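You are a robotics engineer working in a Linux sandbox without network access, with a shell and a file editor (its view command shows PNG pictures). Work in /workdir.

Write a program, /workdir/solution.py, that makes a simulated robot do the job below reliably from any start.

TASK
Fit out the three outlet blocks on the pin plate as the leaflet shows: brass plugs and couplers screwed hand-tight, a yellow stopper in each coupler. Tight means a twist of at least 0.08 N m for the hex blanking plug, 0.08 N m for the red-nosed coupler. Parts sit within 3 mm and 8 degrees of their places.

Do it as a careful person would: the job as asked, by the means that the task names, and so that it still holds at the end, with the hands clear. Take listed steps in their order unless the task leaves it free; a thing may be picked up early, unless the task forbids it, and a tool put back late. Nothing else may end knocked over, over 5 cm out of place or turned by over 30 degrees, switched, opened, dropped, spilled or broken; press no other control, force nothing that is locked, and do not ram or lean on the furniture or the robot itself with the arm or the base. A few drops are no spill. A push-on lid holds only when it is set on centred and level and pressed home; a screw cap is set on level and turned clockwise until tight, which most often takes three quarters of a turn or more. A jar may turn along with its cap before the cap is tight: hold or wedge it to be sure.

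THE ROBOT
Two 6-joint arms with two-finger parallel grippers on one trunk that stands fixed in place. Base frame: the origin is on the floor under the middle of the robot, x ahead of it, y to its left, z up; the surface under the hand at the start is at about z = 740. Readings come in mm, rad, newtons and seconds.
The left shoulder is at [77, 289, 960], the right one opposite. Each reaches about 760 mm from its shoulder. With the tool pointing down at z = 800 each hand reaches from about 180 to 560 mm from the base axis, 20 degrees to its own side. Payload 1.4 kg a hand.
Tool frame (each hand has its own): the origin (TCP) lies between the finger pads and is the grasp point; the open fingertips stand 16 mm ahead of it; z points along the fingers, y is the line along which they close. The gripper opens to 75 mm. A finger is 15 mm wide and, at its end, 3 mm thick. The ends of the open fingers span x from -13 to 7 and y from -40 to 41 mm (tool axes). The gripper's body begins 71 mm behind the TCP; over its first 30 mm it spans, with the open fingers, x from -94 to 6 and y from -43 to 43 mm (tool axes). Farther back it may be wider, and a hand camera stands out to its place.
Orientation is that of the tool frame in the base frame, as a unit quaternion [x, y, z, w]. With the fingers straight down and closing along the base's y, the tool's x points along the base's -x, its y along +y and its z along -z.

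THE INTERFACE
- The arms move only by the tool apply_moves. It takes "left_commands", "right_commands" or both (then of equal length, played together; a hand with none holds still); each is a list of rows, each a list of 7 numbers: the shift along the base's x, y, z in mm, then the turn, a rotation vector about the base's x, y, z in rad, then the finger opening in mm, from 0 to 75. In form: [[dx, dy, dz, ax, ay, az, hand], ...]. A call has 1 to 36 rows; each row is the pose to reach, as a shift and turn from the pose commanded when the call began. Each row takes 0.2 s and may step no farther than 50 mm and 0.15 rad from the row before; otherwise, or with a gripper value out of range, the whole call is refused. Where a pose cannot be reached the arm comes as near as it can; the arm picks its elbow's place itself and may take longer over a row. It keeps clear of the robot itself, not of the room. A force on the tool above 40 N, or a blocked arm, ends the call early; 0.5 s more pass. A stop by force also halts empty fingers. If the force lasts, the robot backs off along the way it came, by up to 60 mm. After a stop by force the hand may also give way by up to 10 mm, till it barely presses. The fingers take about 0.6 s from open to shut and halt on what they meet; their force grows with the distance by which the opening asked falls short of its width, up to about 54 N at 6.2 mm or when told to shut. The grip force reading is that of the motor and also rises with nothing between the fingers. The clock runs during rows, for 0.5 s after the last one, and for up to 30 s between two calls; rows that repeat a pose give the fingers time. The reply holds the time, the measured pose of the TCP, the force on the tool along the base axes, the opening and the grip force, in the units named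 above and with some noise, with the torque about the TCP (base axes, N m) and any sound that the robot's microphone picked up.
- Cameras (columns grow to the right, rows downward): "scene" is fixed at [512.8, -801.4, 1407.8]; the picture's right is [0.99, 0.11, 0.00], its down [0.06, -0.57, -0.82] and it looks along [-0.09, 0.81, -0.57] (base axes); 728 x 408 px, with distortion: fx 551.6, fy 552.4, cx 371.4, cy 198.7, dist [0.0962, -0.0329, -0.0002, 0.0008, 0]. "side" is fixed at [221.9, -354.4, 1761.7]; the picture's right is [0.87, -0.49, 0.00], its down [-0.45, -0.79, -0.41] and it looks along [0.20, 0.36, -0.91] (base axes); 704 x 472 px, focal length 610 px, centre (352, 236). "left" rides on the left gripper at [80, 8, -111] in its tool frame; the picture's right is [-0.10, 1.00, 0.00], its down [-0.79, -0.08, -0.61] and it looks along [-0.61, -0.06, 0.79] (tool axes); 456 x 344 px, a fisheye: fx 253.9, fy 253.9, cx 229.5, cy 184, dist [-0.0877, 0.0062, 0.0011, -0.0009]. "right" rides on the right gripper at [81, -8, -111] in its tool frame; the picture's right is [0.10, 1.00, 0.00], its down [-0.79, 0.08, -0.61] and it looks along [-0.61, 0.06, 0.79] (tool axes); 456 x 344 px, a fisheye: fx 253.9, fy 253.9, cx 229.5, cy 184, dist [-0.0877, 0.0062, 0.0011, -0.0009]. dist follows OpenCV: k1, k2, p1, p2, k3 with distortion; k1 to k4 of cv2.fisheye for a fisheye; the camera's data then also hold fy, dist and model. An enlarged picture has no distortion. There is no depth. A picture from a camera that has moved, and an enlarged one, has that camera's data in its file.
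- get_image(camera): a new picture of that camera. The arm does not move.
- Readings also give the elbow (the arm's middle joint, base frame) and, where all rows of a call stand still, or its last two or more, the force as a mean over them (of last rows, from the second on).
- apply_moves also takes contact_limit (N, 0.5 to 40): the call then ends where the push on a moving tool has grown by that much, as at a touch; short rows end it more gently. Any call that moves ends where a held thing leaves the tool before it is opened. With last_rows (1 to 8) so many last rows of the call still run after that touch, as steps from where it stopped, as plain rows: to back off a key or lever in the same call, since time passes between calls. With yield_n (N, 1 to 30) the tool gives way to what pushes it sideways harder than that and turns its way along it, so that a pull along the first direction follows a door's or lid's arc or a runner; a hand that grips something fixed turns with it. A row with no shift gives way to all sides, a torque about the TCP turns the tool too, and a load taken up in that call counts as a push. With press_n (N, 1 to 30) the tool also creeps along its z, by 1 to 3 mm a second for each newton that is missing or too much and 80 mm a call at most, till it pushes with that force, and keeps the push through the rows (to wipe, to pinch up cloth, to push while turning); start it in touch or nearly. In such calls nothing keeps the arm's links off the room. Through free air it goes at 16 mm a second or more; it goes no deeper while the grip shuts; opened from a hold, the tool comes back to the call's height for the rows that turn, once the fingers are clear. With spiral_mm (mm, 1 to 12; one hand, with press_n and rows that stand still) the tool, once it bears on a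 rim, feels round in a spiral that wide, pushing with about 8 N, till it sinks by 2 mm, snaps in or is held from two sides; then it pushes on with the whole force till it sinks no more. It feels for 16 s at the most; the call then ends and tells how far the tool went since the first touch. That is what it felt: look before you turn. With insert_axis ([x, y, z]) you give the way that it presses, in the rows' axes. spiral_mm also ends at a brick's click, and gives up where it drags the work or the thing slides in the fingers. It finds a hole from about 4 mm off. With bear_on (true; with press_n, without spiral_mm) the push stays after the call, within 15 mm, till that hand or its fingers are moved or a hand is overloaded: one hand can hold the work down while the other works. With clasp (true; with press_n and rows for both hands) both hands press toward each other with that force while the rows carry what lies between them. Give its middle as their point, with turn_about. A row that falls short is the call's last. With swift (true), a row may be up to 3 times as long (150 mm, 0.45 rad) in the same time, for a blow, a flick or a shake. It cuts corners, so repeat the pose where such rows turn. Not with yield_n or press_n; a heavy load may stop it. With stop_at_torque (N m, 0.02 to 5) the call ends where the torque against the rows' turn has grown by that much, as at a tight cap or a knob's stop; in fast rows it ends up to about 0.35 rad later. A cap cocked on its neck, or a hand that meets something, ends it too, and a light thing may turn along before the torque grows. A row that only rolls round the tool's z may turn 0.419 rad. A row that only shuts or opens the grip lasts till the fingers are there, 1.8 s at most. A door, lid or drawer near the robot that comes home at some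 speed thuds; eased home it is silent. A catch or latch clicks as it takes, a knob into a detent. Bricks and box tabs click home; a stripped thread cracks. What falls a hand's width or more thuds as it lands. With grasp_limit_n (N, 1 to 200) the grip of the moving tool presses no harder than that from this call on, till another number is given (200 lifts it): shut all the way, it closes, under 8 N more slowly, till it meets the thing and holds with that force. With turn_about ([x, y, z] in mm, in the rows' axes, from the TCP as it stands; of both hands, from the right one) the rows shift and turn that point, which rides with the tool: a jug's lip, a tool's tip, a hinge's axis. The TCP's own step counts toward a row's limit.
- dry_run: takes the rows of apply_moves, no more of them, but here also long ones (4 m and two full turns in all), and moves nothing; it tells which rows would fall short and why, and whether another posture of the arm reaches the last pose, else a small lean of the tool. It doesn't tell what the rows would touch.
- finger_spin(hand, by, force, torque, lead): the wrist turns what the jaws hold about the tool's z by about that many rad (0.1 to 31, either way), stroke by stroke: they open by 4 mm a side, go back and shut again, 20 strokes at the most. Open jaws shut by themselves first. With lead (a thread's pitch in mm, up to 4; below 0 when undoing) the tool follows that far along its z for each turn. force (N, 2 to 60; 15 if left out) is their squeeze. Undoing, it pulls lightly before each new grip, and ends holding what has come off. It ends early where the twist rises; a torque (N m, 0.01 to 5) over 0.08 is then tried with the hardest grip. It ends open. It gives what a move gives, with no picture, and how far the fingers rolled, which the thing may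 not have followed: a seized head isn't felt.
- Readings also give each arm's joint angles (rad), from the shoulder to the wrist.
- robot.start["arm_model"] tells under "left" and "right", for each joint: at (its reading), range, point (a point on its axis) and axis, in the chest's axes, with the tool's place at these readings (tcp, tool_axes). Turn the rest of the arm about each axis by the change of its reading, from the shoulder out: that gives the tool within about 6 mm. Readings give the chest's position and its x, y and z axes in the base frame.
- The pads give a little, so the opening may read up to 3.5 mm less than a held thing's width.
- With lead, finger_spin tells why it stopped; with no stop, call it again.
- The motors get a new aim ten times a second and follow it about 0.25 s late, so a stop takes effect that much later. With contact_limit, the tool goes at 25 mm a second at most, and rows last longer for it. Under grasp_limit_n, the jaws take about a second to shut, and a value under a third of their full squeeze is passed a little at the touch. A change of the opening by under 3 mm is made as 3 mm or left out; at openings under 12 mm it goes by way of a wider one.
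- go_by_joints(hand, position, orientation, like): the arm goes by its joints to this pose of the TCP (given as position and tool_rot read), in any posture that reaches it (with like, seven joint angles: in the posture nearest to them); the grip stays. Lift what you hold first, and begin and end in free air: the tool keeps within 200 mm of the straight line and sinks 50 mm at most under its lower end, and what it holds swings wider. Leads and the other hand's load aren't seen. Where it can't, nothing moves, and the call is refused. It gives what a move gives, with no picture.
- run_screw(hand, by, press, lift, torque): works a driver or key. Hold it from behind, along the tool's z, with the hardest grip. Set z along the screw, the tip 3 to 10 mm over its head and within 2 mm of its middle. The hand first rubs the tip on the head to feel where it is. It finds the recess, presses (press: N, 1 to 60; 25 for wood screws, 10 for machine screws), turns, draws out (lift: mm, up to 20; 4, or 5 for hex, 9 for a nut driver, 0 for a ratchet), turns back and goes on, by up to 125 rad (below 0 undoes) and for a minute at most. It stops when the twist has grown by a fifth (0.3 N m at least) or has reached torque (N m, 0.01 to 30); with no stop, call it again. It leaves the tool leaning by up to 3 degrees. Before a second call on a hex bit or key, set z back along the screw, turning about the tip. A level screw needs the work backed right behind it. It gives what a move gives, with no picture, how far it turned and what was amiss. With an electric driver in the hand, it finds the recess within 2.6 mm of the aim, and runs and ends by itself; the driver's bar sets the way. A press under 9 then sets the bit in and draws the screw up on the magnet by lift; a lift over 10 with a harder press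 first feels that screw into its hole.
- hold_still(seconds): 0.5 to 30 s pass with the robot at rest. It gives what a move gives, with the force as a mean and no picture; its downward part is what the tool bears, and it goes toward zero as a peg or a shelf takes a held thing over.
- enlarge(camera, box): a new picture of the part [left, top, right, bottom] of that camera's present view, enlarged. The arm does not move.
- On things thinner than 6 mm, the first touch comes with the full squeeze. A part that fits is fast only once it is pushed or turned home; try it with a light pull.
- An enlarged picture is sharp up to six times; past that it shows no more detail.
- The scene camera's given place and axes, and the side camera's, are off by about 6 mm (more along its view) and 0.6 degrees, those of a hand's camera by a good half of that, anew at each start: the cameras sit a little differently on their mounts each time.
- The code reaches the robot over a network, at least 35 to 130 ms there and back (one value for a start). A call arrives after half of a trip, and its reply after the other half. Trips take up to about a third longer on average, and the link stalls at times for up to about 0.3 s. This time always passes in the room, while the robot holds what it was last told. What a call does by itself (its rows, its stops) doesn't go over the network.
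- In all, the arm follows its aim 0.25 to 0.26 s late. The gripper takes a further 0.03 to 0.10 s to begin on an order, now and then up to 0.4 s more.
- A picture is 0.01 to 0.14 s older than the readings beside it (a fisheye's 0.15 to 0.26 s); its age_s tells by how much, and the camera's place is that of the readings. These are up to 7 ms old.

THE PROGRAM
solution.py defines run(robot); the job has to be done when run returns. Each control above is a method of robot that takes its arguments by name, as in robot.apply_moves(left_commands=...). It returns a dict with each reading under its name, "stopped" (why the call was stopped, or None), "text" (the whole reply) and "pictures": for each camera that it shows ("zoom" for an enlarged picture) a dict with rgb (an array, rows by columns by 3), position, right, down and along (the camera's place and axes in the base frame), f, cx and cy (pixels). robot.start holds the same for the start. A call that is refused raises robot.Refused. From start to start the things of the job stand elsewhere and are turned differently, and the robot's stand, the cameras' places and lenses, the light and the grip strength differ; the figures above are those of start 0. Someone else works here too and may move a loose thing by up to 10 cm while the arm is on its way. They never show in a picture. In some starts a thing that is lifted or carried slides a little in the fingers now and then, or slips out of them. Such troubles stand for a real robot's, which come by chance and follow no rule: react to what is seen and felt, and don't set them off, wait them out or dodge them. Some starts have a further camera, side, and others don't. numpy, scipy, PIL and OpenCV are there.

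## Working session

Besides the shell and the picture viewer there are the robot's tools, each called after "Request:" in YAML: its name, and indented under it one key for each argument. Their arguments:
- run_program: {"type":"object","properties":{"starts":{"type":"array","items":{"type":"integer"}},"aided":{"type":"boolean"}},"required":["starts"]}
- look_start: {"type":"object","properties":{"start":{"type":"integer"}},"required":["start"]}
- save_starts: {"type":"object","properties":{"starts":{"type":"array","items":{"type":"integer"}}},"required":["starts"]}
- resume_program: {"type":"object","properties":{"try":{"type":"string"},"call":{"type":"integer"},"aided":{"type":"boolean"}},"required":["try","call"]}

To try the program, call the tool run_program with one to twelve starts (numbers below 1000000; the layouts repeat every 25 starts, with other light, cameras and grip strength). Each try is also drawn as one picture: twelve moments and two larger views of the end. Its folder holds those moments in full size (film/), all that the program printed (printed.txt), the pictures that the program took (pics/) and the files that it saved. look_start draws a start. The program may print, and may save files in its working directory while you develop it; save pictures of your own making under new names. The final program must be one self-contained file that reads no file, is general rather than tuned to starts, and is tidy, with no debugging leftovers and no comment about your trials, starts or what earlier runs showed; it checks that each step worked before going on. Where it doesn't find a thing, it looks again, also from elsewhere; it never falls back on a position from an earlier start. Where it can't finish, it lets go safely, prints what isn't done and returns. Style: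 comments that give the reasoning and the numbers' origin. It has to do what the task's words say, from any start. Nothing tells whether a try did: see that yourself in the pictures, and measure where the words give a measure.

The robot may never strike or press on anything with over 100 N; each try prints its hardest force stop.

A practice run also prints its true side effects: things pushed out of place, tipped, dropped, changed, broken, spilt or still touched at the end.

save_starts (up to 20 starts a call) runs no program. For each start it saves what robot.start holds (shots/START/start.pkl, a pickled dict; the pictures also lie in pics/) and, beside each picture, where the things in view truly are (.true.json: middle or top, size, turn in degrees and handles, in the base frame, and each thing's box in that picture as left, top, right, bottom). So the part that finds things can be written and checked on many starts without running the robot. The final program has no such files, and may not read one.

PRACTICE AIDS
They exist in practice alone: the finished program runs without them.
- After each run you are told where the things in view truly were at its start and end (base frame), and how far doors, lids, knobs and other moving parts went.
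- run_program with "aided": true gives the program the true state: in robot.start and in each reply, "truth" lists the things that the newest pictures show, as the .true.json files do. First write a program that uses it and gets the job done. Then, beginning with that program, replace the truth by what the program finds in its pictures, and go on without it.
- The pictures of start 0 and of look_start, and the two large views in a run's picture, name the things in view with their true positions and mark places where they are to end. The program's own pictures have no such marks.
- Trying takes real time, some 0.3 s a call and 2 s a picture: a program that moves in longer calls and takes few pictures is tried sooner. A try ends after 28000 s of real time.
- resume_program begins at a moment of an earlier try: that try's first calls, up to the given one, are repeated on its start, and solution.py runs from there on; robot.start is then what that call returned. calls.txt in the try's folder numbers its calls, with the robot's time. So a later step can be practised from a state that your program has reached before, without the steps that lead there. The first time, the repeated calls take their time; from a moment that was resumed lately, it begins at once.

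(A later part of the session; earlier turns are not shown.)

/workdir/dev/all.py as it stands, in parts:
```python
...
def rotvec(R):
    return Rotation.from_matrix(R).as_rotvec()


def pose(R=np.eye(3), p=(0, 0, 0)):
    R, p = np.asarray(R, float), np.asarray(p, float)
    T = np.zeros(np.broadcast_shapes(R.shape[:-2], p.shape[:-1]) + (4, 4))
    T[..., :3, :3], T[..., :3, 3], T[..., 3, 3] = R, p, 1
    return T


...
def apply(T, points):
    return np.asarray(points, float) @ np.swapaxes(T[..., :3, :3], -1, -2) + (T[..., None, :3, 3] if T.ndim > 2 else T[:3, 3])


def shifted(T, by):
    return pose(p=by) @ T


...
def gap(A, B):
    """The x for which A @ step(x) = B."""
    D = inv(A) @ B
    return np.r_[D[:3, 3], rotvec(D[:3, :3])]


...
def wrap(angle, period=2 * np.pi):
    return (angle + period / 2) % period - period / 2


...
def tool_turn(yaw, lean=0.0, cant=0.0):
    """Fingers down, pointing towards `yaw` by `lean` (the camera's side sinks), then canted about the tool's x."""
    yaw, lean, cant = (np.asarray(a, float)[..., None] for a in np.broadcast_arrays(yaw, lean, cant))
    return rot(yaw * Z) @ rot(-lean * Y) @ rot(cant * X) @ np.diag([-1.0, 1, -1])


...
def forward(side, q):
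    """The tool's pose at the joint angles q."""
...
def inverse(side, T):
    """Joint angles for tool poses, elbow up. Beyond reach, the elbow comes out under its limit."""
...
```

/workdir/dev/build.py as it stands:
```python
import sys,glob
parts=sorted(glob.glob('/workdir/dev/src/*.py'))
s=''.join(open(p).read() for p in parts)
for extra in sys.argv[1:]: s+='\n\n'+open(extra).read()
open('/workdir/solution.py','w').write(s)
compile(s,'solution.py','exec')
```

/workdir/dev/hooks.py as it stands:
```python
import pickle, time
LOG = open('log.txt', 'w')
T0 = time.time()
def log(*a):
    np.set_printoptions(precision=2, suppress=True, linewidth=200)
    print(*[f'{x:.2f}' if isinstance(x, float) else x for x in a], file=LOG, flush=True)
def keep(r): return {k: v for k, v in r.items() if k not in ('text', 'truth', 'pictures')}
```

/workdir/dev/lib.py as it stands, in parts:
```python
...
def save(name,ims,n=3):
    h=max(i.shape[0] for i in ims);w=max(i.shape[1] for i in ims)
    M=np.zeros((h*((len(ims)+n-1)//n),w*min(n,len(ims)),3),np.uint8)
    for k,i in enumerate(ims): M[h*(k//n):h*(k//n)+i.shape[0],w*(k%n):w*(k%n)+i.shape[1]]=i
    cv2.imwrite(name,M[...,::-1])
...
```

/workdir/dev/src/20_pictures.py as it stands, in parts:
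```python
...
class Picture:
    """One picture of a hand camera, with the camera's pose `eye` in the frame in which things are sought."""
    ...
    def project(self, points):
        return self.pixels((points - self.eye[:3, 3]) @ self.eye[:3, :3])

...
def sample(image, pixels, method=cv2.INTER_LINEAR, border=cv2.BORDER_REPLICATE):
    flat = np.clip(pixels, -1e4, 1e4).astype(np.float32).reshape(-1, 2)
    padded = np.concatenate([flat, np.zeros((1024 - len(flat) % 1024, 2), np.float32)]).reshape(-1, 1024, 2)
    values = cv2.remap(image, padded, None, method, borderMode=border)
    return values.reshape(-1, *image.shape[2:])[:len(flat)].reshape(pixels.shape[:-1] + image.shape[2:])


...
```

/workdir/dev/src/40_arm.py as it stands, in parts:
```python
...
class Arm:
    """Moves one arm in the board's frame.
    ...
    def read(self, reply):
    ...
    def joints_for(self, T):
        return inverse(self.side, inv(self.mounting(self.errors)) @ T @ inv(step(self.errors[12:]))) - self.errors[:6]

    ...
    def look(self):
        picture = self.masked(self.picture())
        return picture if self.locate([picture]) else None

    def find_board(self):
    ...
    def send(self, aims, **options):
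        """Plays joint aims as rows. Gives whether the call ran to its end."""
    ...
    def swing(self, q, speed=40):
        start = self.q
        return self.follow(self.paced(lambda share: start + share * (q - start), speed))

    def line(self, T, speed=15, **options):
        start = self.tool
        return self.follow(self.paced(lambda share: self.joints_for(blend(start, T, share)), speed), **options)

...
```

```bash
cd /workdir && cat runs/009_start0/log.txt; python3 -c "import matplotlib; print(matplotlib.__version__)"; cat > dev/b1.py <<'E'
exec(open('/workdir/dev/lib.py').read())
D=pickle.load(open('runs/009_start0/resp.pkl','rb'))
for j in range(6):
    S=[d for d in D if d[0]==f'j{j}']
    lag=np.degrees([d[2]-d[3] for d in S]); q=np.degrees([d[3] for d in S])
    print('j',j,'lag',lag[:,j]); print('    dq',np.diff(q[:,j])); print('    others ptp',np.ptp(q,axis=0))
S=[d for d in D if d[0]=='rand']
A=np.degrees([d[2] for d in S]);Q=np.degrees([d[3] for d in S])
for j in range(6):
    want=A[1:,j]-Q[:-1,j]; lag=A[1:,j]-Q[1:,j]; o=np.argsort(want)
    print('rand',j,' '.join(f'{want[i]:.2f}>{lag[i]:.2f}' for i in o[::2]))
G=pickle.load(open('runs/009_start0/grip.pkl','rb'))
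P=pickle.load(open('runs/009_start0/parts.pkl','rb'))
save('/tmp/m.png',[g[2]['rgb'] for g in G]+[p[2] for p in P],3)
E
python3 dev/b1.py
```

```text
board True 539 0.89
side view 0.44
side view 0.51
j 0 lag [ 0.19  0.25  0.13  0.23  0.15  0.28  0.12  0.03 -0.04 -0.08 -0.2  -0.12 -0.25 -0.14 -0.11 -0.11 -0.17  0.01  0.11  0.17  0.23  0.29  0.35  0.1   0.28  0.19  0.19]
    dq [ 0.09  0.27  0.05  0.22  0.02  0.01 -0.06 -0.08 -0.11 -0.03 -0.24 -0.02 -0.25 -0.18 -0.16 -0.09 -0.33  0.05  0.09  0.09  0.09  0.09  0.4  -0.04  0.25  0.  ]
    others ptp [1.55 0.37 0.87 0.6  0.35 0.6 ]
j 1 lag [ 0.62  0.47  0.64  0.85  1.02  0.31  0.15 -0.02 -0.17 -0.26 -0.41 -0.58 -0.69 -0.83 -0.99 -0.63 -0.93 -0.98 -0.86 -0.69 -0.6  -0.53 -0.4  -0.11 -0.03  0.13  0.13]
    dq [ 0.3  -0.01 -0.07 -0.01  0.86  0.01  0.02  0.01 -0.06 -0.    0.03 -0.04 -0.02  0.01 -0.51  0.16 -0.11  0.03 -0.01  0.06  0.08  0.02 -0.14  0.07 -0.01  0.  ]
    others ptp [0.26 1.09 0.66 0.79 0.26 0.24]
j 2 lag [ 0.08  0.23  0.4   0.34  0.45  0.28  0.11 -0.11 -0.06 -0.26 -0.17  0.06 -0.03 -0.17 -0.28 -0.2   0.21  0.14  0.25  0.35 -0.12  0.01 -0.21 -0.22 -0.15 -0.   -0.  ]
    dq [ 0.01 -0.02  0.2   0.05  0.32  0.02  0.07 -0.21  0.06 -0.24 -0.38 -0.06 -0.01 -0.04 -0.23 -0.56 -0.08  0.03  0.05  0.63  0.02  0.37  0.17  0.08  0.    0.  ]
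    others ptp [0.24 0.32 1.75 0.7  0.29 0.19]
j 3 lag [ 0.    0.32  0.58  0.35  0.5  -0.05  0.04 -0.11  0.04 -0.38 -0.53 -0.   -0.18 -0.33 -0.05 -0.18 -0.45  0.01  0.33  0.45  0.6   0.35  0.46  0.57  0.5   0.5   0.5 ]
    dq [-0.17 -0.11  0.39  0.    0.7  -0.24  0.   -0.3   0.27  0.   -0.68  0.02  0.01 -0.44 -0.02  0.12 -0.61 -0.16  0.03 -0.01  0.4   0.04  0.04  0.22  0.15  0.  ]
    others ptp [0.22 0.28 0.57 2.03 0.33 0.19]
j 4 lag [ 0.18  0.17  0.16  0.31  0.37  0.51  0.36  0.21  0.06  0.07 -0.09 -0.25 -0.4  -0.44 -0.22 -0.5  -0.65 -0.26 -0.11  0.05  0.19  0.34  0.19  0.33  0.48  0.21  0.21]
    dq [ 0.16  0.15 -0.    0.1   0.   -0.    0.    0.   -0.16  0.01  0.01 -0.01 -0.1  -0.37  0.13 -0.01 -0.53 -0.   -0.01  0.01  0.    0.3   0.01 -0.01  0.42  0.  ]
    others ptp [0.21 0.1  0.2  0.49 1.03 0.24]
j 5 lag [ 0.09  0.24  0.22  0.33  0.48  0.51  0.33  0.19  0.03 -0.12 -0.27 -0.09 -0.25 -0.4  -0.55 -0.57 -0.67 -0.79 -0.64 -0.49 -0.34 -0.19 -0.1   0.06  0.21  0.02  0.02]
    dq [ 0.    0.17  0.03  0.    0.13  0.03 -0.01  0.01  0.    0.   -0.32  0.01  0.    0.   -0.13 -0.05 -0.03  0.    0.    0.    0.    0.06 -0.01  0.    0.35  0.  ]
    others ptp [0.23 0.18 0.35 0.3  0.22 0.53]
rand 0 -1.90>-0.13 -1.45>-0.28 -1.38>0.02 -1.22>-0.43 -1.04>0.02 -0.81>-0.08 -0.57>-0.20 -0.48>-0.05 -0.48>-0.08 -0.39>-0.11 -0.25>-0.05 -0.20>0.01 -0.16>0.05 -0.10>0.06 -0.02>0.14 0.05>0.11 0.05>0.14 0.10>0.26 0.18>0.18 0.28>0.11 0.42>0.17 0.56>0.28 0.62>0.40 0.63>0.18 0.65>0.40 0.67>0.33 0.79>0.25 0.88>0.41 0.89>0.44 0.91>0.54 1.26>0.42 1.37>0.32 1.45>0.44 1.55>0.23 1.86>0.30
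rand 1 -1.28>-0.99 -1.16>-0.93 -1.06>-0.85 -0.89>-0.72 -0.87>-0.53 -0.79>-0.80 -0.70>-0.47 -0.62>-0.40 -0.58>-0.49 -0.54>-0.46 -0.49>-0.37 -0.42>-0.42 -0.36>-0.31 -0.29>-0.34 -0.28>-0.28 -0.25>-0.21 -0.07>-0.17 -0.00>0.18 0.04>0.11 0.15>0.14 0.18>0.09 0.28>0.07 0.30>0.35 0.38>0.35 0.39>0.33 0.43>0.40 0.49>0.61 0.51>0.38 0.54>0.40 0.61>0.61 0.70>0.57 0.79>0.40 0.97>0.28 1.41>0.70 1.94>1.39
rand 2 -1.85>-0.71 -1.34>-1.11 -1.06>-0.21 -1.05>-0.86 -0.74>-0.43 -0.67>-0.32 -0.64>-0.75 -0.55>-0.39 -0.53>-0.27 -0.50>-0.37 -0.48>-0.41 -0.43>-0.16 -0.40>-0.33 -0.32>-0.44 -0.20>-0.07 -0.10>0.01 -0.06>-0.04 -0.03>0.05 0.08>-0.10 0.15>0.57 0.16>-0.02 0.18>0.29 0.21>0.09 0.33>0.47 0.42>0.35 0.49>0.21 0.51>0.33 0.69>0.41 0.72>0.38 0.77>0.44 0.95>0.47 1.14>0.38 1.18>0.37 1.26>0.08 1.55>0.05
rand 3 -2.40>-0.22 -1.47>-0.35 -1.34>-0.01 -1.25>-0.22 -1.10>-0.59 -0.98>-0.19 -0.94>-0.35 -0.86>-0.38 -0.77>-0.46 -0.71>-0.28 -0.66>-0.23 -0.54>0.04 -0.48>-0.07 -0.39>0.05 -0.32>-0.12 -0.21>-0.03 -0.08>0.00 -0.02>0.11 0.06>-0.21 0.08>0.47 0.16>-0.13 0.27>-0.28 0.34>0.16 0.37>0.05 0.40>-0.09 0.50>0.15 0.53>0.04 0.60>-0.05 0.67>0.23 0.76>-0.07 1.17>0.29 1.38>-0.12 1.43>0.25 1.64>0.58 2.29>0.51
rand 4 -2.40>-0.14 -1.05>-0.32 -0.92>-0.09 -0.77>-0.18 -0.68>-0.19 -0.67>-0.13 -0.60>-0.17 -0.53>-0.34 -0.48>-0.13 -0.42>-0.11 -0.40>-0.07 -0.29>-0.23 -0.21>0.04 -0.13>-0.13 -0.12>-0.11 -0.06>0.04 -0.02>-0.13 0.01>0.16 0.14>0.06 0.20>0.26 0.21>0.10 0.29>0.22 0.31>0.16 0.39>0.35 0.47>0.13 0.50>0.20 0.58>0.19 0.62>0.13 0.66>0.38 0.72>0.17 0.79>0.43 0.87>0.27 0.89>0.46 1.01>0.31 2.78>0.45
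rand 5 -2.10>-0.34 -1.40>-0.44 -1.03>-0.02 -0.97>-0.13 -0.82>-0.17 -0.44>-0.27 -0.38>-0.03 -0.35>-0.24 -0.30>-0.06 -0.22>-0.20 -0.11>-0.08 -0.08>-0.21 -0.06>-0.08 -0.01>-0.07 0.08>0.21 0.09>0.01 0.12>-0.03 0.13>0.08 0.17>0.40 0.22>0.12 0.25>0.14 0.28>0.30 0.32>0.22 0.35>0.31 0.36>0.18 0.37>0.32 0.43>0.31 0.58>0.12 0.70>0.27 0.84>0.58 0.87>0.61 0.88>0.34 1.04>0.13 1.17>0.24 1.50>0.52Traceback (most recent call last):
  File "<string>", line 1, in <module>
    import matplotlib; print(matplotlib.__version__)
    ^^^^^^^^^^^^^^^^^
ModuleNotFoundError: No module named 'matplotlib'
```

View /tmp/m.png

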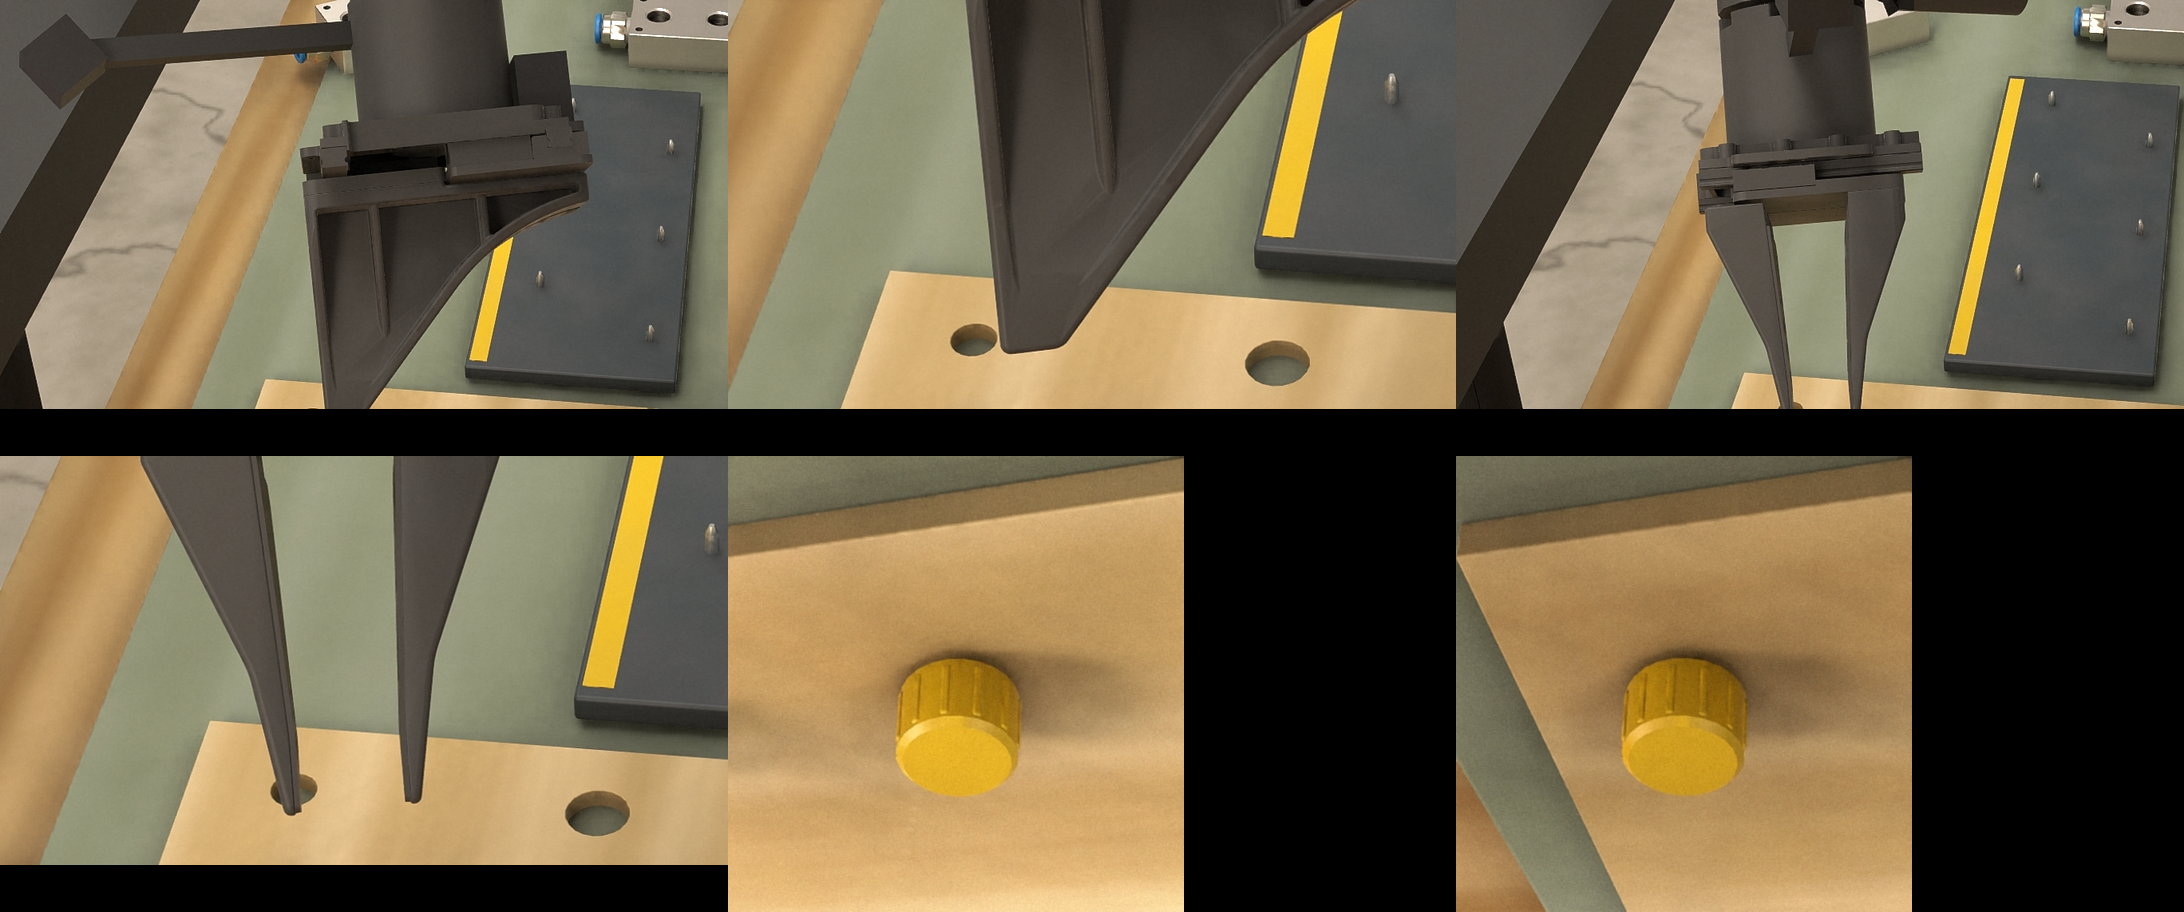

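```bash
cd /workdir && cat > dev/b2.py <<'E'
exec(open('/workdir/dev/lib.py').read())
D=pickle.load(open('runs/009_start0/resp.pkl','rb'))
for j in (0,5):
    S=[d for d in D if d[0]==f'j{j}']
    for d in S[:27]:
        A,T=forward(-1,d[2]),forward(-1,d[3])
        print(j,np.degrees(d[2]-d[3]),(A-T)[:3,3],np.degrees(rotvec(A[:3,:3]@T[:3,:3].T)),d[4],np.array(d[7]).round(4).tolist() if j==5 else '',round(d[6],2))
E
python3 dev/b2.py
```

```text
0 [ 0.19  0.64 -0.63 -0.09  0.17 -0.41] [ 1.56  1.97 -2.03] [-0.17 -0.19  0.56] [-2.  -1.8  0.4]  11.7
0 [ 0.25  0.7  -0.72  0.25  0.27 -0.37] [ 0.56  1.5  -2.13] [-0.42  0.01  0.56] [1.3 0.  0.1]  12.5
0 [ 0.13  0.5  -0.34 -0.04  0.03 -0.39] [ 0.36  1.04 -2.23] [-0.17  0.05  0.5 ] [-1.4 -0.7  0.5]  13.3
0 [ 0.23  0.51 -0.36 -0.03  0.02 -0.44] [-0.04  1.67 -2.23] [-0.17  0.05  0.65] [-0.9 -1.3  0. ]  14.1
0 [ 0.15  0.55 -0.45  0.13 -0.04 -0.3 ] [-0.05  1.31 -2.13] [-0.16  0.18  0.45] [-1.4 -0.7  1.1]  14.9
0 [ 0.28  0.6  -0.54  0.21  0.06 -0.33] [-0.46  1.84 -2.13] [-0.28  0.16  0.59] [-2.4 -1.7 -1. ]  15.7
0 [ 0.12  0.59 -0.5   0.19  0.06 -0.34] [ 0.25  0.81 -2.23] [-0.27  0.16  0.44] [-0.8 -0.9 -0.7]  16.5
0 [ 0.03  0.59 -0.52  0.21  0.07 -0.28] [ 0.66  0.27 -2.13] [-0.27  0.16  0.29] [-0.8 -0.8 -0.2]  17.3
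0 [-0.04  0.58 -0.51  0.21  0.09 -0.2 ] [ 0.96 -0.16 -2.13] [-0.27  0.16  0.14] [-1.  -0.5  0. ]  18.1
0 [-0.08  0.58 -0.49  0.45  0.11 -0.09] [ 0.26 -1.1  -2.23] [-0.43  0.36 -0.02] [0.5 0.3 0.7]  18.9
0 [-0.2   0.58 -0.52  0.48  0.12 -0.06] [ 0.86 -1.83 -2.13] [-0.43  0.36 -0.17] [0.1 0.  0. ]  19.6
0 [-0.12  0.6  -0.38  0.17  0.08 -0.18] [ 0.85 -0.97 -2.83] [-0.33  0.26  0.05] [2.1 1.8 0.6]  20.4
0 [-0.25  0.5  -0.25  0.14  0.08 -0.17] [ 1.15 -2.01 -2.63] [-0.33  0.26 -0.1 ] [ 0.2 -0.4 -0.8]  21.2
0 [-0.14  0.53 -0.31  0.18  0.13  0.08] [ 0.74 -1.26 -2.63] [-0.33  0.26 -0.25] [-0.4  0.8 -0.4]  22.0
0 [-0.11  0.47 -0.2  -0.01  0.09  0.04] [ 0.82 -0.8  -2.63] [-0.22  0.16 -0.17] [-2.  -0.8 -0.6]  22.8
0 [-0.11  0.42 -0.14 -0.03  0.1  -0.05] [ 0.71 -0.95 -2.53] [-0.24  0.15 -0.08] [-3.6 -2.  -0.4]  23.6
0 [-0.17  0.33  0.15 -0.12  0.06 -0.07] [ 0.09 -1.79 -3.13] [-0.27  0.26 -0.11] [ 0.8 -0.3 -0.6]  24.4
0 [ 0.01  0.35  0.15 -0.12  0.11  0.14] [-0.73 -0.64 -3.23] [-0.28  0.25 -0.15] [0.6 0.3 1. ]  25.2
0 [ 0.11  0.35  0.1  -0.07  0.1   0.09] [-1.11  0.01 -3.03] [-0.28  0.25  0.  ] [-1.  -1.4 -1. ]  26.0
0 [ 0.17  0.38  0.07 -0.08  0.09  0.11] [-1.29  0.45 -3.13] [-0.27  0.26  0.04] [-0.1 -0.3 -0.2]  26.8
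0 [ 0.23  0.39  0.05 -0.06  0.09  0.16] [-1.58  0.9  -3.13] [-0.26  0.27  0.06] [-0.2  0.1  0.1]  27.6
0 [ 0.29  0.35  0.12 -0.1   0.07  0.07] [-1.96  1.14 -3.13] [-0.26  0.27  0.21] [-0.9 -0.8  0.4]  28.4
0 [ 0.35  0.35  0.11 -0.1   0.06  0.09] [-2.25  1.59 -3.13] [-0.25  0.27  0.24] [-1.  -1.   0.2]  29.2
0 [ 0.1   0.4  -0.18  0.08 -0.08  0.04] [-0.75  0.73 -2.23] [-0.1   0.3   0.07] [-3.4 -3.3  0.2]  30.0
0 [ 0.28  0.46 -0.24  0.13  0.03  0.07] [-1.44  1.67 -2.43] [-0.21  0.28  0.21] [-0.9 -1.5 -0.1]  30.8
0 [ 0.19  0.46 -0.28  0.16 -0.01 -0.06] [-0.94  1.1  -2.23] [-0.2   0.28  0.25] [-1.5 -2.1  0.6]  31.6
0 [ 0.19  0.46 -0.28  0.16 -0.01 -0.06] [-0.94  1.1  -2.23] [-0.2   0.28  0.25] [-1.58 -1.44 -0.06]  35.2
5 [ 0.09  0.21 -0.35  0.2   0.21  0.09] [ 0.4   0.51 -0.07] [-0.19 -0.07 -0.03] [ 0.8 -0.1  0.5] [0.635, 0.742, 0.0, 1.349, 0.871, 1.63, 0.267] 133.2
5 [ 0.09  0.21 -0.35  0.2   0.21  0.24] [ 0.36  0.62 -0.07] [-0.16 -0.06 -0.18] [ 0.7  0.9 -0.1] [0.635, 0.742, 0.0, 1.349, 0.871, 1.63, 0.267] 134.0
5 [ 0.18  0.08 -0.16  0.02  0.26  0.22] [0.02 1.03 0.03] [-0.14 -0.18 -0.08] [-1.7 -0.7 -0.2] [0.634, 0.742, 0.0, 1.347, 0.871, 1.628, 0.271] 134.8
5 [ 0.15  0.1  -0.16  0.01  0.25  0.33] [ 0.18  0.94 -0.07] [-0.11 -0.17 -0.23] [-0.4 -0.5  0.5] [0.634, 0.742, 0.0, 1.347, 0.871, 1.628, 0.271] 135.6
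5 [ 0.15  0.1  -0.16  0.01  0.25  0.48] [ 0.14  1.04 -0.07] [-0.08 -0.16 -0.37] [0.2 0.1 0. ] [0.634, 0.742, 0.0, 1.347, 0.871, 1.628, 0.271] 136.5
5 [ 0.13  0.08 -0.12 -0.01  0.24  0.51] [ 0.1   0.95 -0.07] [-0.07 -0.15 -0.41] [-0.7 -0.6  0.2] [0.634, 0.742, 0.0, 1.347, 0.871, 1.628, 0.274] 137.3
5 [ 0.1   0.19 -0.29  0.15  0.18  0.33] [ 0.24  0.74 -0.17] [-0.11 -0.05 -0.26] [-0.9 -1.1 -0.3] [0.634, 0.742, 0.0, 1.347, 0.871, 1.628, 0.274] 138.1
5 [ 0.12  0.08 -0.13 -0.01  0.24  0.19] [ 0.28  0.64 -0.07] [-0.12 -0.17 -0.11] [0.7 0.4 0.6] [0.634, 0.742, 0.0, 1.347, 0.871, 1.628, 0.274] 138.8
5 [ 0.11  0.1  -0.16  0.    0.23  0.03] [ 0.42  0.53 -0.07] [-0.15 -0.18  0.03] [0.2 0.  1. ] [0.634, 0.742, 0.0, 1.347, 0.871, 1.628, 0.274] 139.6
5 [ 0.11  0.1  -0.16  0.    0.23 -0.12] [ 0.46  0.42 -0.07] [-0.17 -0.19  0.18] [ 0.1 -0.1 -0.9] [0.634, 0.742, 0.0, 1.347, 0.871, 1.628, 0.274] 140.4
5 [ 0.11  0.1  -0.16  0.    0.23 -0.27] [ 0.5   0.31 -0.07] [-0.2  -0.2   0.33] [0.1 0.2 0.1] [0.634, 0.742, 0.0, 1.347, 0.871, 1.628, 0.274] 141.2
5 [ 0.07  0.16 -0.26  0.01  0.15 -0.09] [ 0.84  0.6  -0.06] [-0.08 -0.17  0.13] [-1.6 -1.5 -1. ] [0.635, 0.742, 0.0, 1.347, 0.874, 1.632, 0.271] 142.0
5 [ 0.06  0.15 -0.23 -0.02  0.15 -0.25] [ 0.88  0.4  -0.16] [-0.11 -0.18  0.28] [-1.7 -0.8  0.4] [0.635, 0.742, 0.0, 1.347, 0.874, 1.632, 0.271] 142.8
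5 [ 0.06  0.15 -0.23 -0.02  0.15 -0.4 ] [ 0.92  0.29 -0.16] [-0.14 -0.19  0.42] [-1.5 -0.2 -0.8] [0.635, 0.742, 0.0, 1.347, 0.874, 1.632, 0.271] 143.6
5 [ 0.06  0.15 -0.23 -0.02  0.15 -0.55] [ 0.96  0.18 -0.16] [-0.17 -0.19  0.57] [-1.5 -1.7  0. ] [0.635, 0.742, 0.0, 1.347, 0.874, 1.632, 0.271] 144.4
5 [-0.05  0.19 -0.37  0.28  0.06 -0.57] [ 0.81 -0.63  0.14] [-0.21  0.02  0.5 ] [-1.9 -2.6 -0.1] [0.637, 0.742, 0.0, 1.349, 0.867, 1.634, 0.267] 145.2
5 [ 0.    0.19 -0.32  0.24  0.07 -0.67] [ 0.55 -0.43 -0.06] [-0.24  0.02  0.64] [-0.4 -0.1  0.3] [0.637, 0.742, 0.0, 1.349, 0.867, 1.632, 0.265] 146.0
5 [ 0.03  0.2  -0.33  0.25  0.07 -0.79] [ 0.49 -0.34 -0.06] [-0.27  0.01  0.79] [0.5 0.4 0.5] [0.635, 0.742, 0.0, 1.349, 0.867, 1.632, 0.264] 146.8
5 [ 0.03  0.2  -0.33  0.25  0.07 -0.64] [ 0.45 -0.23 -0.06] [-0.24  0.02  0.64] [-0.3  0.8  0.2] [0.635, 0.742, 0.0, 1.349, 0.867, 1.632, 0.264] 147.6
5 [ 0.03  0.2  -0.33  0.25  0.07 -0.49] [ 0.41 -0.13 -0.06] [-0.21  0.02  0.5 ] [ 0.2 -0.3 -0.7] [0.635, 0.742, 0.0, 1.349, 0.867, 1.632, 0.264] 148.3
5 [ 0.03  0.2  -0.33  0.25  0.07 -0.34] [ 0.36 -0.02 -0.06] [-0.19  0.03  0.35] [ 0.6 -0.5  0.3] [0.635, 0.742, 0.0, 1.349, 0.867, 1.632, 0.264] 149.1
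5 [ 0.03  0.17 -0.28  0.22  0.07 -0.19] [ 0.22 -0.01 -0.06] [-0.16  0.04  0.2 ] [-1.8 -1.2 -0.1] [0.637, 0.742, 0.0, 1.349, 0.869, 1.632, 0.265] 149.9
5 [ 0.08  0.13 -0.19  0.18  0.07 -0.1 ] [-0.22  0.3  -0.16] [-0.14  0.05  0.17] [-0.9 -1.6  0.7] [0.635, 0.742, 0.0, 1.347, 0.869, 1.632, 0.265] 150.7
5 [ 0.1   0.03 -0.01 -0.    0.12  0.06] [-0.26  0.4  -0.16] [-0.09 -0.06  0.02] [-1.6 -0.5  0.6] [0.635, 0.742, 0.0, 1.347, 0.869, 1.632, 0.265] 151.5
5 [ 0.1   0.03 -0.01 -0.    0.12  0.21] [-0.3   0.51 -0.17] [-0.07 -0.05 -0.13] [-0.6 -0.7  0. ] [0.635, 0.742, 0.0, 1.347, 0.869, 1.632, 0.265] 152.3
5 [ 0.08  0.15 -0.22  0.18  0.04  0.02] [-0.24  0.52 -0.17] [-0.09  0.07  0.06] [-0.6 -0.7  0.4] [0.635, 0.742, 0.0, 1.349, 0.869, 1.632, 0.271] 153.1
5 [ 0.08  0.14 -0.23  0.2   0.04  0.02] [-0.24  0.52 -0.07] [-0.09  0.07  0.06] [-0.07 -0.17  0.02] [0.635, 0.742, 0.0, 1.349, 0.869, 1.632, 0.271] 156.7
```

```bash
cd /workdir && cat > dev/b2.py <<'E'
exec(open('/workdir/dev/lib.py').read())
D=pickle.load(open('runs/009_start0/resp.pkl','rb'))
Q=np.array([np.delete(d[7],2) for d in D]); Qi=np.array([d[3] for d in D])
print(np.degrees((Qi-Q).mean(0)),np.degrees((Qi-Q).std(0)))
tick=2*np.pi/4096
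print('grid',np.abs(wrap(Q,tick)).max(0)*1000)
P=np.array([forward(-1,a)[:3,3]-forward(-1,b)[:3,3] for a,b in zip(Q,Qi)]); print(P.mean(0),P.std(0))
Qs=np.round(Q/tick)*tick
P=np.array([forward(-1,a)[:3,3]-forward(-1,b)[:3,3] for a,b in zip(Qs,Qi)]); print(P.mean(0),P.std(0))
A=np.degrees([d[2] for d in D]);Q=np.degrees(Qs); tag=np.array([d[0] for d in D])
for j in range(6):
    m=tag==f'j{j}'
    print('j',j,'lag',(A-Q)[m,j]); print('    others ptp',np.ptp(Q[m],axis=0))
m=tag=='rand';A=A[m];Q=Q[m]
for j in range(6):
    want=A[1:,j]-Q[:-1,j]; lag=A[1:,j]-Q[1:,j]; o=np.argsort(want)
    print('rand',j,' '.join(f'{want[i]:.2f}>{lag[i]:.2f}' for i in o[::2]))
E
python3 dev/b2.py
```

```text
[ 0.01  0.   -0.    0.01  0.01  0.01] [0.04 0.05 0.09 0.09 0.06 0.07]
grid [0.74 0.75 0.71 0.77 0.72 0.76]
[0.06 0.01 0.02] [0.29 0.28 0.29]
[ 0.11  0.02 -0.06] [0.33 0.31 0.3 ]
j 0 lag [ 0.21  0.27  0.16  0.31  0.1   0.25  0.1  -0.05 -0.11 -0.17 -0.14 -0.12 -0.27 -0.07 -0.22 -0.1  -0.17 -0.05  0.1   0.16  0.22  0.28  0.35  0.06  0.21  0.18  0.18]
    others ptp [1.49 0.26 0.62 0.62 0.18 0.53]
j 1 lag [ 0.61  0.58  0.64  0.79  1.03  0.3   0.15  0.   -0.06 -0.3  -0.36 -0.51 -0.66 -0.81 -0.96 -0.76 -0.91 -1.06 -0.91 -0.76 -0.43 -0.46 -0.31 -0.16 -0.01  0.14  0.14]
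    others ptp [0.18 1.05 0.7  0.7  0.18 0.09]
j 2 lag [-0.04  0.11  0.26  0.23  0.47  0.36  0.21  0.06 -0.   -0.15 -0.3  -0.1  -0.25 -0.23 -0.2  -0.35  0.29  0.05  0.2   0.35 -0.03 -0.05 -0.17 -0.1  -0.13  0.02  0.02]
    others ptp [0.18 0.09 1.58 0.44 0.18 0.09]
j 3 lag [ 0.11  0.26  0.5   0.38  0.53 -0.11  0.01 -0.14 -0.03 -0.18 -0.33  0.05 -0.1  -0.34 -0.05 -0.2  -0.44  0.03  0.18  0.42  0.57  0.28  0.43  0.58  0.46  0.52  0.52]
    others ptp [0.18 0.09 0.44 2.02 0.18 0.09]
j 4 lag [ 0.19  0.34  0.22  0.37  0.35  0.5   0.35  0.2   0.05  0.07 -0.08 -0.23 -0.38 -0.53 -0.24 -0.39 -0.54 -0.34 -0.19 -0.04  0.11  0.26  0.15  0.3   0.45  0.16  0.16]
    others ptp [0.18 0.   0.09 0.53 0.97 0.09]
j 5 lag [ 0.15  0.3   0.19  0.34  0.49  0.46  0.31  0.16  0.01 -0.14 -0.29 -0.26 -0.41 -0.56 -0.71 -0.6  -0.66 -0.73 -0.58 -0.43 -0.28 -0.21 -0.06  0.09  0.24  0.04  0.04]
    others ptp [0.18 0.   0.09 0.44 0.35 0.62]
rand 0 -1.92>-0.07 -1.41>-0.27 -1.38>0.11 -1.29>-0.32 -1.07>-0.02 -0.84>-0.14 -0.58>-0.14 -0.48>-0.05 -0.47>-0.03 -0.43>0.00 -0.22>0.13 -0.20>-0.03 -0.15>0.02 -0.08>0.10 -0.01>0.08 0.07>-0.01 0.09>0.17 0.14>0.14 0.19>0.27 0.29>0.20 0.45>0.19 0.56>0.47 0.62>0.45 0.65>0.30 0.71>0.36 0.73>0.29 0.83>0.22 0.87>0.25 0.88>0.36 0.96>0.43 1.26>0.47 1.34>0.29 1.48>0.16 1.57>0.43 1.83>0.34
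rand 1 -1.30>-0.59 -1.04>-0.87 -1.00>-1.00 -0.86>-0.86 -0.85>-0.68 -0.82>-0.73 -0.76>-0.76 -0.59>-0.50 -0.58>-0.40 -0.52>-0.35 -0.50>-0.50 -0.36>-0.28 -0.35>-0.35 -0.33>-0.33 -0.27>-0.27 -0.16>-0.25 -0.07>-0.16 -0.02>-0.02 0.02>0.11 0.12>0.12 0.20>0.20 0.29>0.29 0.31>0.31 0.34>0.34 0.35>0.43 0.43>0.43 0.49>0.40 0.50>0.68 0.56>0.47 0.62>0.62 0.72>0.46 0.81>0.55 1.06>0.36 1.34>0.64 1.94>1.50
rand 2 -1.83>-0.16 -1.37>-1.02 -1.12>-0.33 -0.96>-0.52 -0.78>0.01 -0.73>-0.11 -0.62>-0.89 -0.61>-0.17 -0.50>-0.41 -0.46>-0.37 -0.41>-0.15 -0.37>-0.46 -0.31>-0.31 -0.30>-0.21 -0.21>0.14 -0.13>0.22 -0.05>-0.14 0.05>-0.03 0.10>-0.16 0.18>0.10 0.21>0.03 0.23>0.32 0.25>0.07 0.28>0.45 0.32>-0.03 0.41>0.24 0.54>0.63 0.56>0.47 0.65>0.56 0.70>0.35 0.84>0.67 1.09>0.48 1.16>0.02 1.29>0.68 1.64>0.14
rand 3 -2.44>-0.16 -1.60>-0.37 -1.33>-0.18 -1.24>-0.01 -1.00>-0.20 -0.94>-0.32 -0.86>-0.34 -0.84>-0.31 -0.78>-0.43 -0.67>-0.23 -0.56>-0.30 -0.54>-0.10 -0.53>-0.01 -0.42>-0.16 -0.32>-0.23 -0.24>-0.07 -0.19>0.08 -0.12>0.32 0.04>0.12 0.08>0.08 0.22>0.22 0.26>-0.26 0.31>-0.40 0.35>0.35 0.41>-0.11 0.42>0.24 0.64>0.11 0.68>0.33 0.70>0.17 0.71>0.00 1.24>0.18 1.33>-0.25 1.56>0.24 1.73>0.41 2.35>0.51
rand 4 -2.32>-0.21 -1.04>-0.24 -0.94>-0.32 -0.81>-0.19 -0.73>-0.29 -0.66>-0.31 -0.60>-0.34 -0.55>-0.11 -0.50>-0.33 -0.44>-0.36 -0.36>-0.18 -0.32>-0.14 -0.25>0.01 -0.21>-0.21 -0.12>0.06 -0.06>-0.06 0.00>0.00 0.06>0.06 0.11>0.11 0.15>0.07 0.27>0.09 0.29>0.29 0.36>0.36 0.38>0.20 0.46>0.11 0.53>0.27 0.55>0.20 0.64>0.29 0.66>0.49 0.67>0.32 0.80>0.36 0.86>0.43 0.95>0.15 1.18>0.21 2.71>0.43
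rand 5 -2.10>-0.43 -1.38>-0.33 -1.01>-0.05 -0.97>-0.18 -0.78>-0.25 -0.51>-0.33 -0.46>-0.29 -0.39>-0.04 -0.24>-0.16 -0.17>-0.17 -0.15>-0.15 -0.14>-0.14 -0.09>0.09 -0.07>-0.07 0.01>0.01 0.06>0.06 0.10>0.10 0.13>0.13 0.15>0.15 0.20>0.20 0.24>0.24 0.24>0.24 0.27>0.27 0.37>0.20 0.38>0.21 0.39>0.39 0.42>0.42 0.61>0.08 0.73>0.37 0.79>0.52 0.89>0.19 0.94>0.59 1.02>0.22 1.25>0.37 1.49>0.52
```

```bash
cd /workdir && cat > dev/b3.py <<'E'
exec(open('/workdir/dev/lib.py').read())
G=pickle.load(open('runs/009_start0/grip.pkl','rb'))
ims=[]
for k,(T,op,d) in enumerate(G):
    P=Picture(d,pose(np.c_[d['right'],d['down'],d['along']],d['position']))
    # rectified view in the tool's plane
    s=4
    if k<2: u,v=np.meshgrid(np.arange(110,-110,-1/s),np.arange(-140,30,1/s)); pts=np.stack([u,0*u,v],-1)
    else: u,v=np.meshgrid(np.arange(-110,110,1/s),np.arange(-140,30,1/s)); pts=np.stack([0*u,u,v],-1)
    im=sample(P.rgb,P.project(apply(T,pts.reshape(-1,3))),border=cv2.BORDER_CONSTANT).reshape(pts.shape).copy()
    im=(255*(im/255)**.6).astype(np.uint8)
    ims.append(im); print(op)
out=[]
for a,b in (ims[:2],ims[2:]):
    im=np.where(b.sum(2,keepdims=True)>0,b,a).copy()
    for x in range(0,220,10): cv2.line(im,(x*4,0),(x*4,679),(255,0,0) if x==110 else (0,160,255),1)
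    for z in range(0,170,10): cv2.line(im,(0,z*4),(879,z*4),(255,0,0) if z==140 else (0,160,255),1)
    out.append(im)
save('/tmp/m.png',out,2)
E
python3 dev/b3.py
```

```text
0.0
0.0
20.0
20.0
```

View /tmp/m.png

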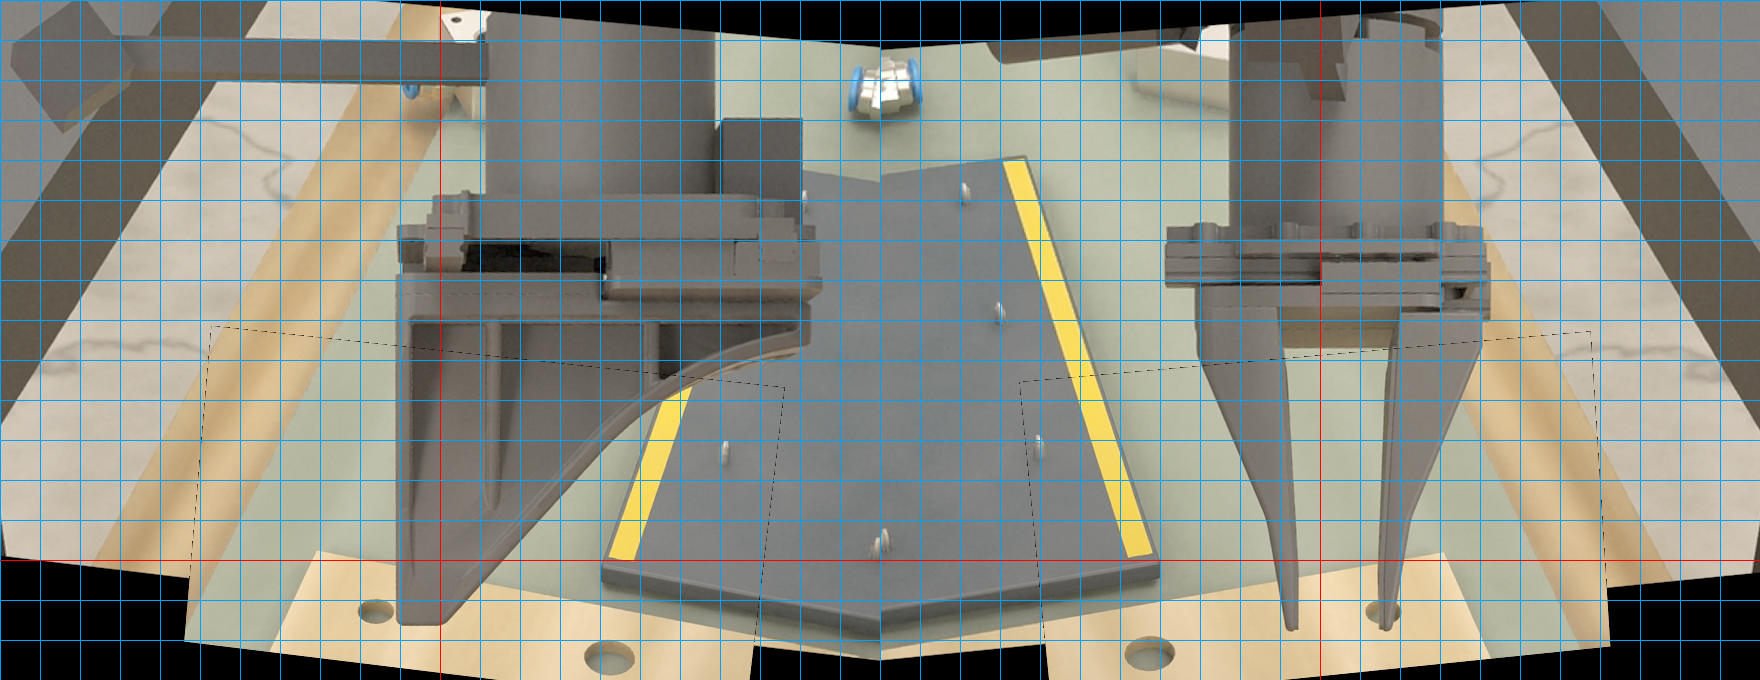

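```bash
cd /workdir && cat > dev/e3.py <<'E'
def run(robot):
    L, R = Arm(robot, 'left'), Arm(robot, 'right')
    L.swing(inverse(1, pose(tool_turn(0), [250, 450, 1000])))
    R.swing(inverse(-1, pose(tool_turn(0), [330, -150, 960])))
    log('board', R.find_board(), R.fit.count, R.fit.share)
    R.grip = 0; D = []
    for a, p, ways in (((0.3, .0), (-80, -20, 752), [(0, 0, -1), (0, .3, -1), (0, -.3, -1)]), ((0.5, .6), (-60, -20, 752), [(0, 0, -1), (0.3, 0, -1), (-.3, .3, -1)])):
        T = pose(tool_turn(*a), p) @ pose(p=(0, 0, -18))
        R.swing(R.joints_for(shifted(T, (0, 0, 80)))); R.look()
        R.line(shifted(T, (0, 0, 15))); R.look()
        for way in ways:
            R.line(T); A = forward(-1, R.aim)
            for d in (4, 8, 16, 24, 32, 40, 24, 8):
                ok = R.send([inverse(-1, shifted(A, d * np.array(way)))] * 5)
                D.append((R.aim.copy(), R.q.copy(), R.force, R.torque))
                log(way, d, ok, gap(T, R.tool)[:3], np.degrees(gap(T, R.tool)[3:]), R.force, R.torque, np.degrees(R.aim - R.q))
                if R.force[2] > 28 or R.force[2] < -28: break
            before = R.tool; R.look(); log('  seen', gap(before, R.tool)[:3])
            R.line(shifted(T, (0, 0, 10)))
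        R.line(shifted(T, (0, 0, 80)))
    pickle.dump(D, open('press.pkl', 'wb'))
E
python3 dev/build.py dev/hooks.py dev/e3.py
```

```text
(no output)
```

Request:
run_program:
  starts: [0]
  aided: true

```text
start 0: the program ran to its end; ended at 120 s after 79 calls; force stops 0; side effects: none; picture: runs/010_start0/film.png
truly, at the start (base frame, mm): twin-port outlet block middle [468.0, 235.0, 765.0], turned 0.0 degrees; yellow dust stopper middle [225.0, -190.0, 749.0], turned -95.0 degrees; twin-port outlet block middle [468.0, 322.0, 765.0], turned 0.0 degrees; yellow dust stopper middle [310.0, -195.0, 761.0], turned -90.0 degrees; twin-port outlet block middle [267.0, 216.0, 765.0], turned 33.0 degrees; yellow dust stopper middle [310.0, -250.0, 761.0], turned -90.0 degrees; hex blanking plug middle [544.0, -7.0, 763.0], turned 80.0 degrees; red-nosed coupler middle [551.0, -169.0, 760.0], turned 86.0 degrees; hex blanking plug middle [532.0, -111.0, 763.0], turned 153.0 degrees; red-nosed coupler middle [480.0, -195.0, 777.0], turned -90.0 degrees; hex blanking plug middle [395.0, -250.0, 763.0], turned -90.0 degrees; red-nosed coupler middle [527.0, -251.0, 762.0], turned -11.0 degrees; outlet parts board middle [395.0, 35.0, 749.0], turned -90.0 degrees; pin plate middle [437.0, 35.0, 762.0], turned -90.0 degrees; outlet block leaflet middle [730.0, 12.0, 873.0], turned -83.0 degrees
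truly, at the end (base frame, mm): twin-port outlet block middle [468.0, 235.0, 765.0], turned 0.0 degrees; yellow dust stopper middle [225.0, -190.0, 749.0], turned -95.0 degrees; twin-port outlet block middle [468.0, 322.0, 765.0], turned 0.0 degrees; yellow dust stopper middle [310.0, -195.0, 761.0], turned -90.0 degrees; twin-port outlet block middle [267.0, 216.0, 765.0], turned 33.0 degrees; yellow dust stopper middle [310.0, -250.0, 761.0], turned -90.0 degrees; hex blanking plug middle [544.0, -7.0, 763.0], turned 80.0 degrees; red-nosed coupler middle [552.0, -169.0, 760.0], turned 85.0 degrees; hex blanking plug middle [532.0, -111.0, 763.0], turned 153.0 degrees; red-nosed coupler middle [480.0, -195.0, 777.0], turned -90.0 degrees; hex blanking plug middle [395.0, -250.0, 763.0], turned -90.0 degrees; red-nosed coupler middle [527.0, -251.0, 762.0], turned -12.0 degrees; outlet parts board middle [395.0, 35.0, 749.0], turned -90.0 degrees; pin plate middle [437.0, 35.0, 762.0], turned -90.0 degrees; outlet block leaflet middle [730.0, 12.0, 873.0], turned -83.0 degrees
```

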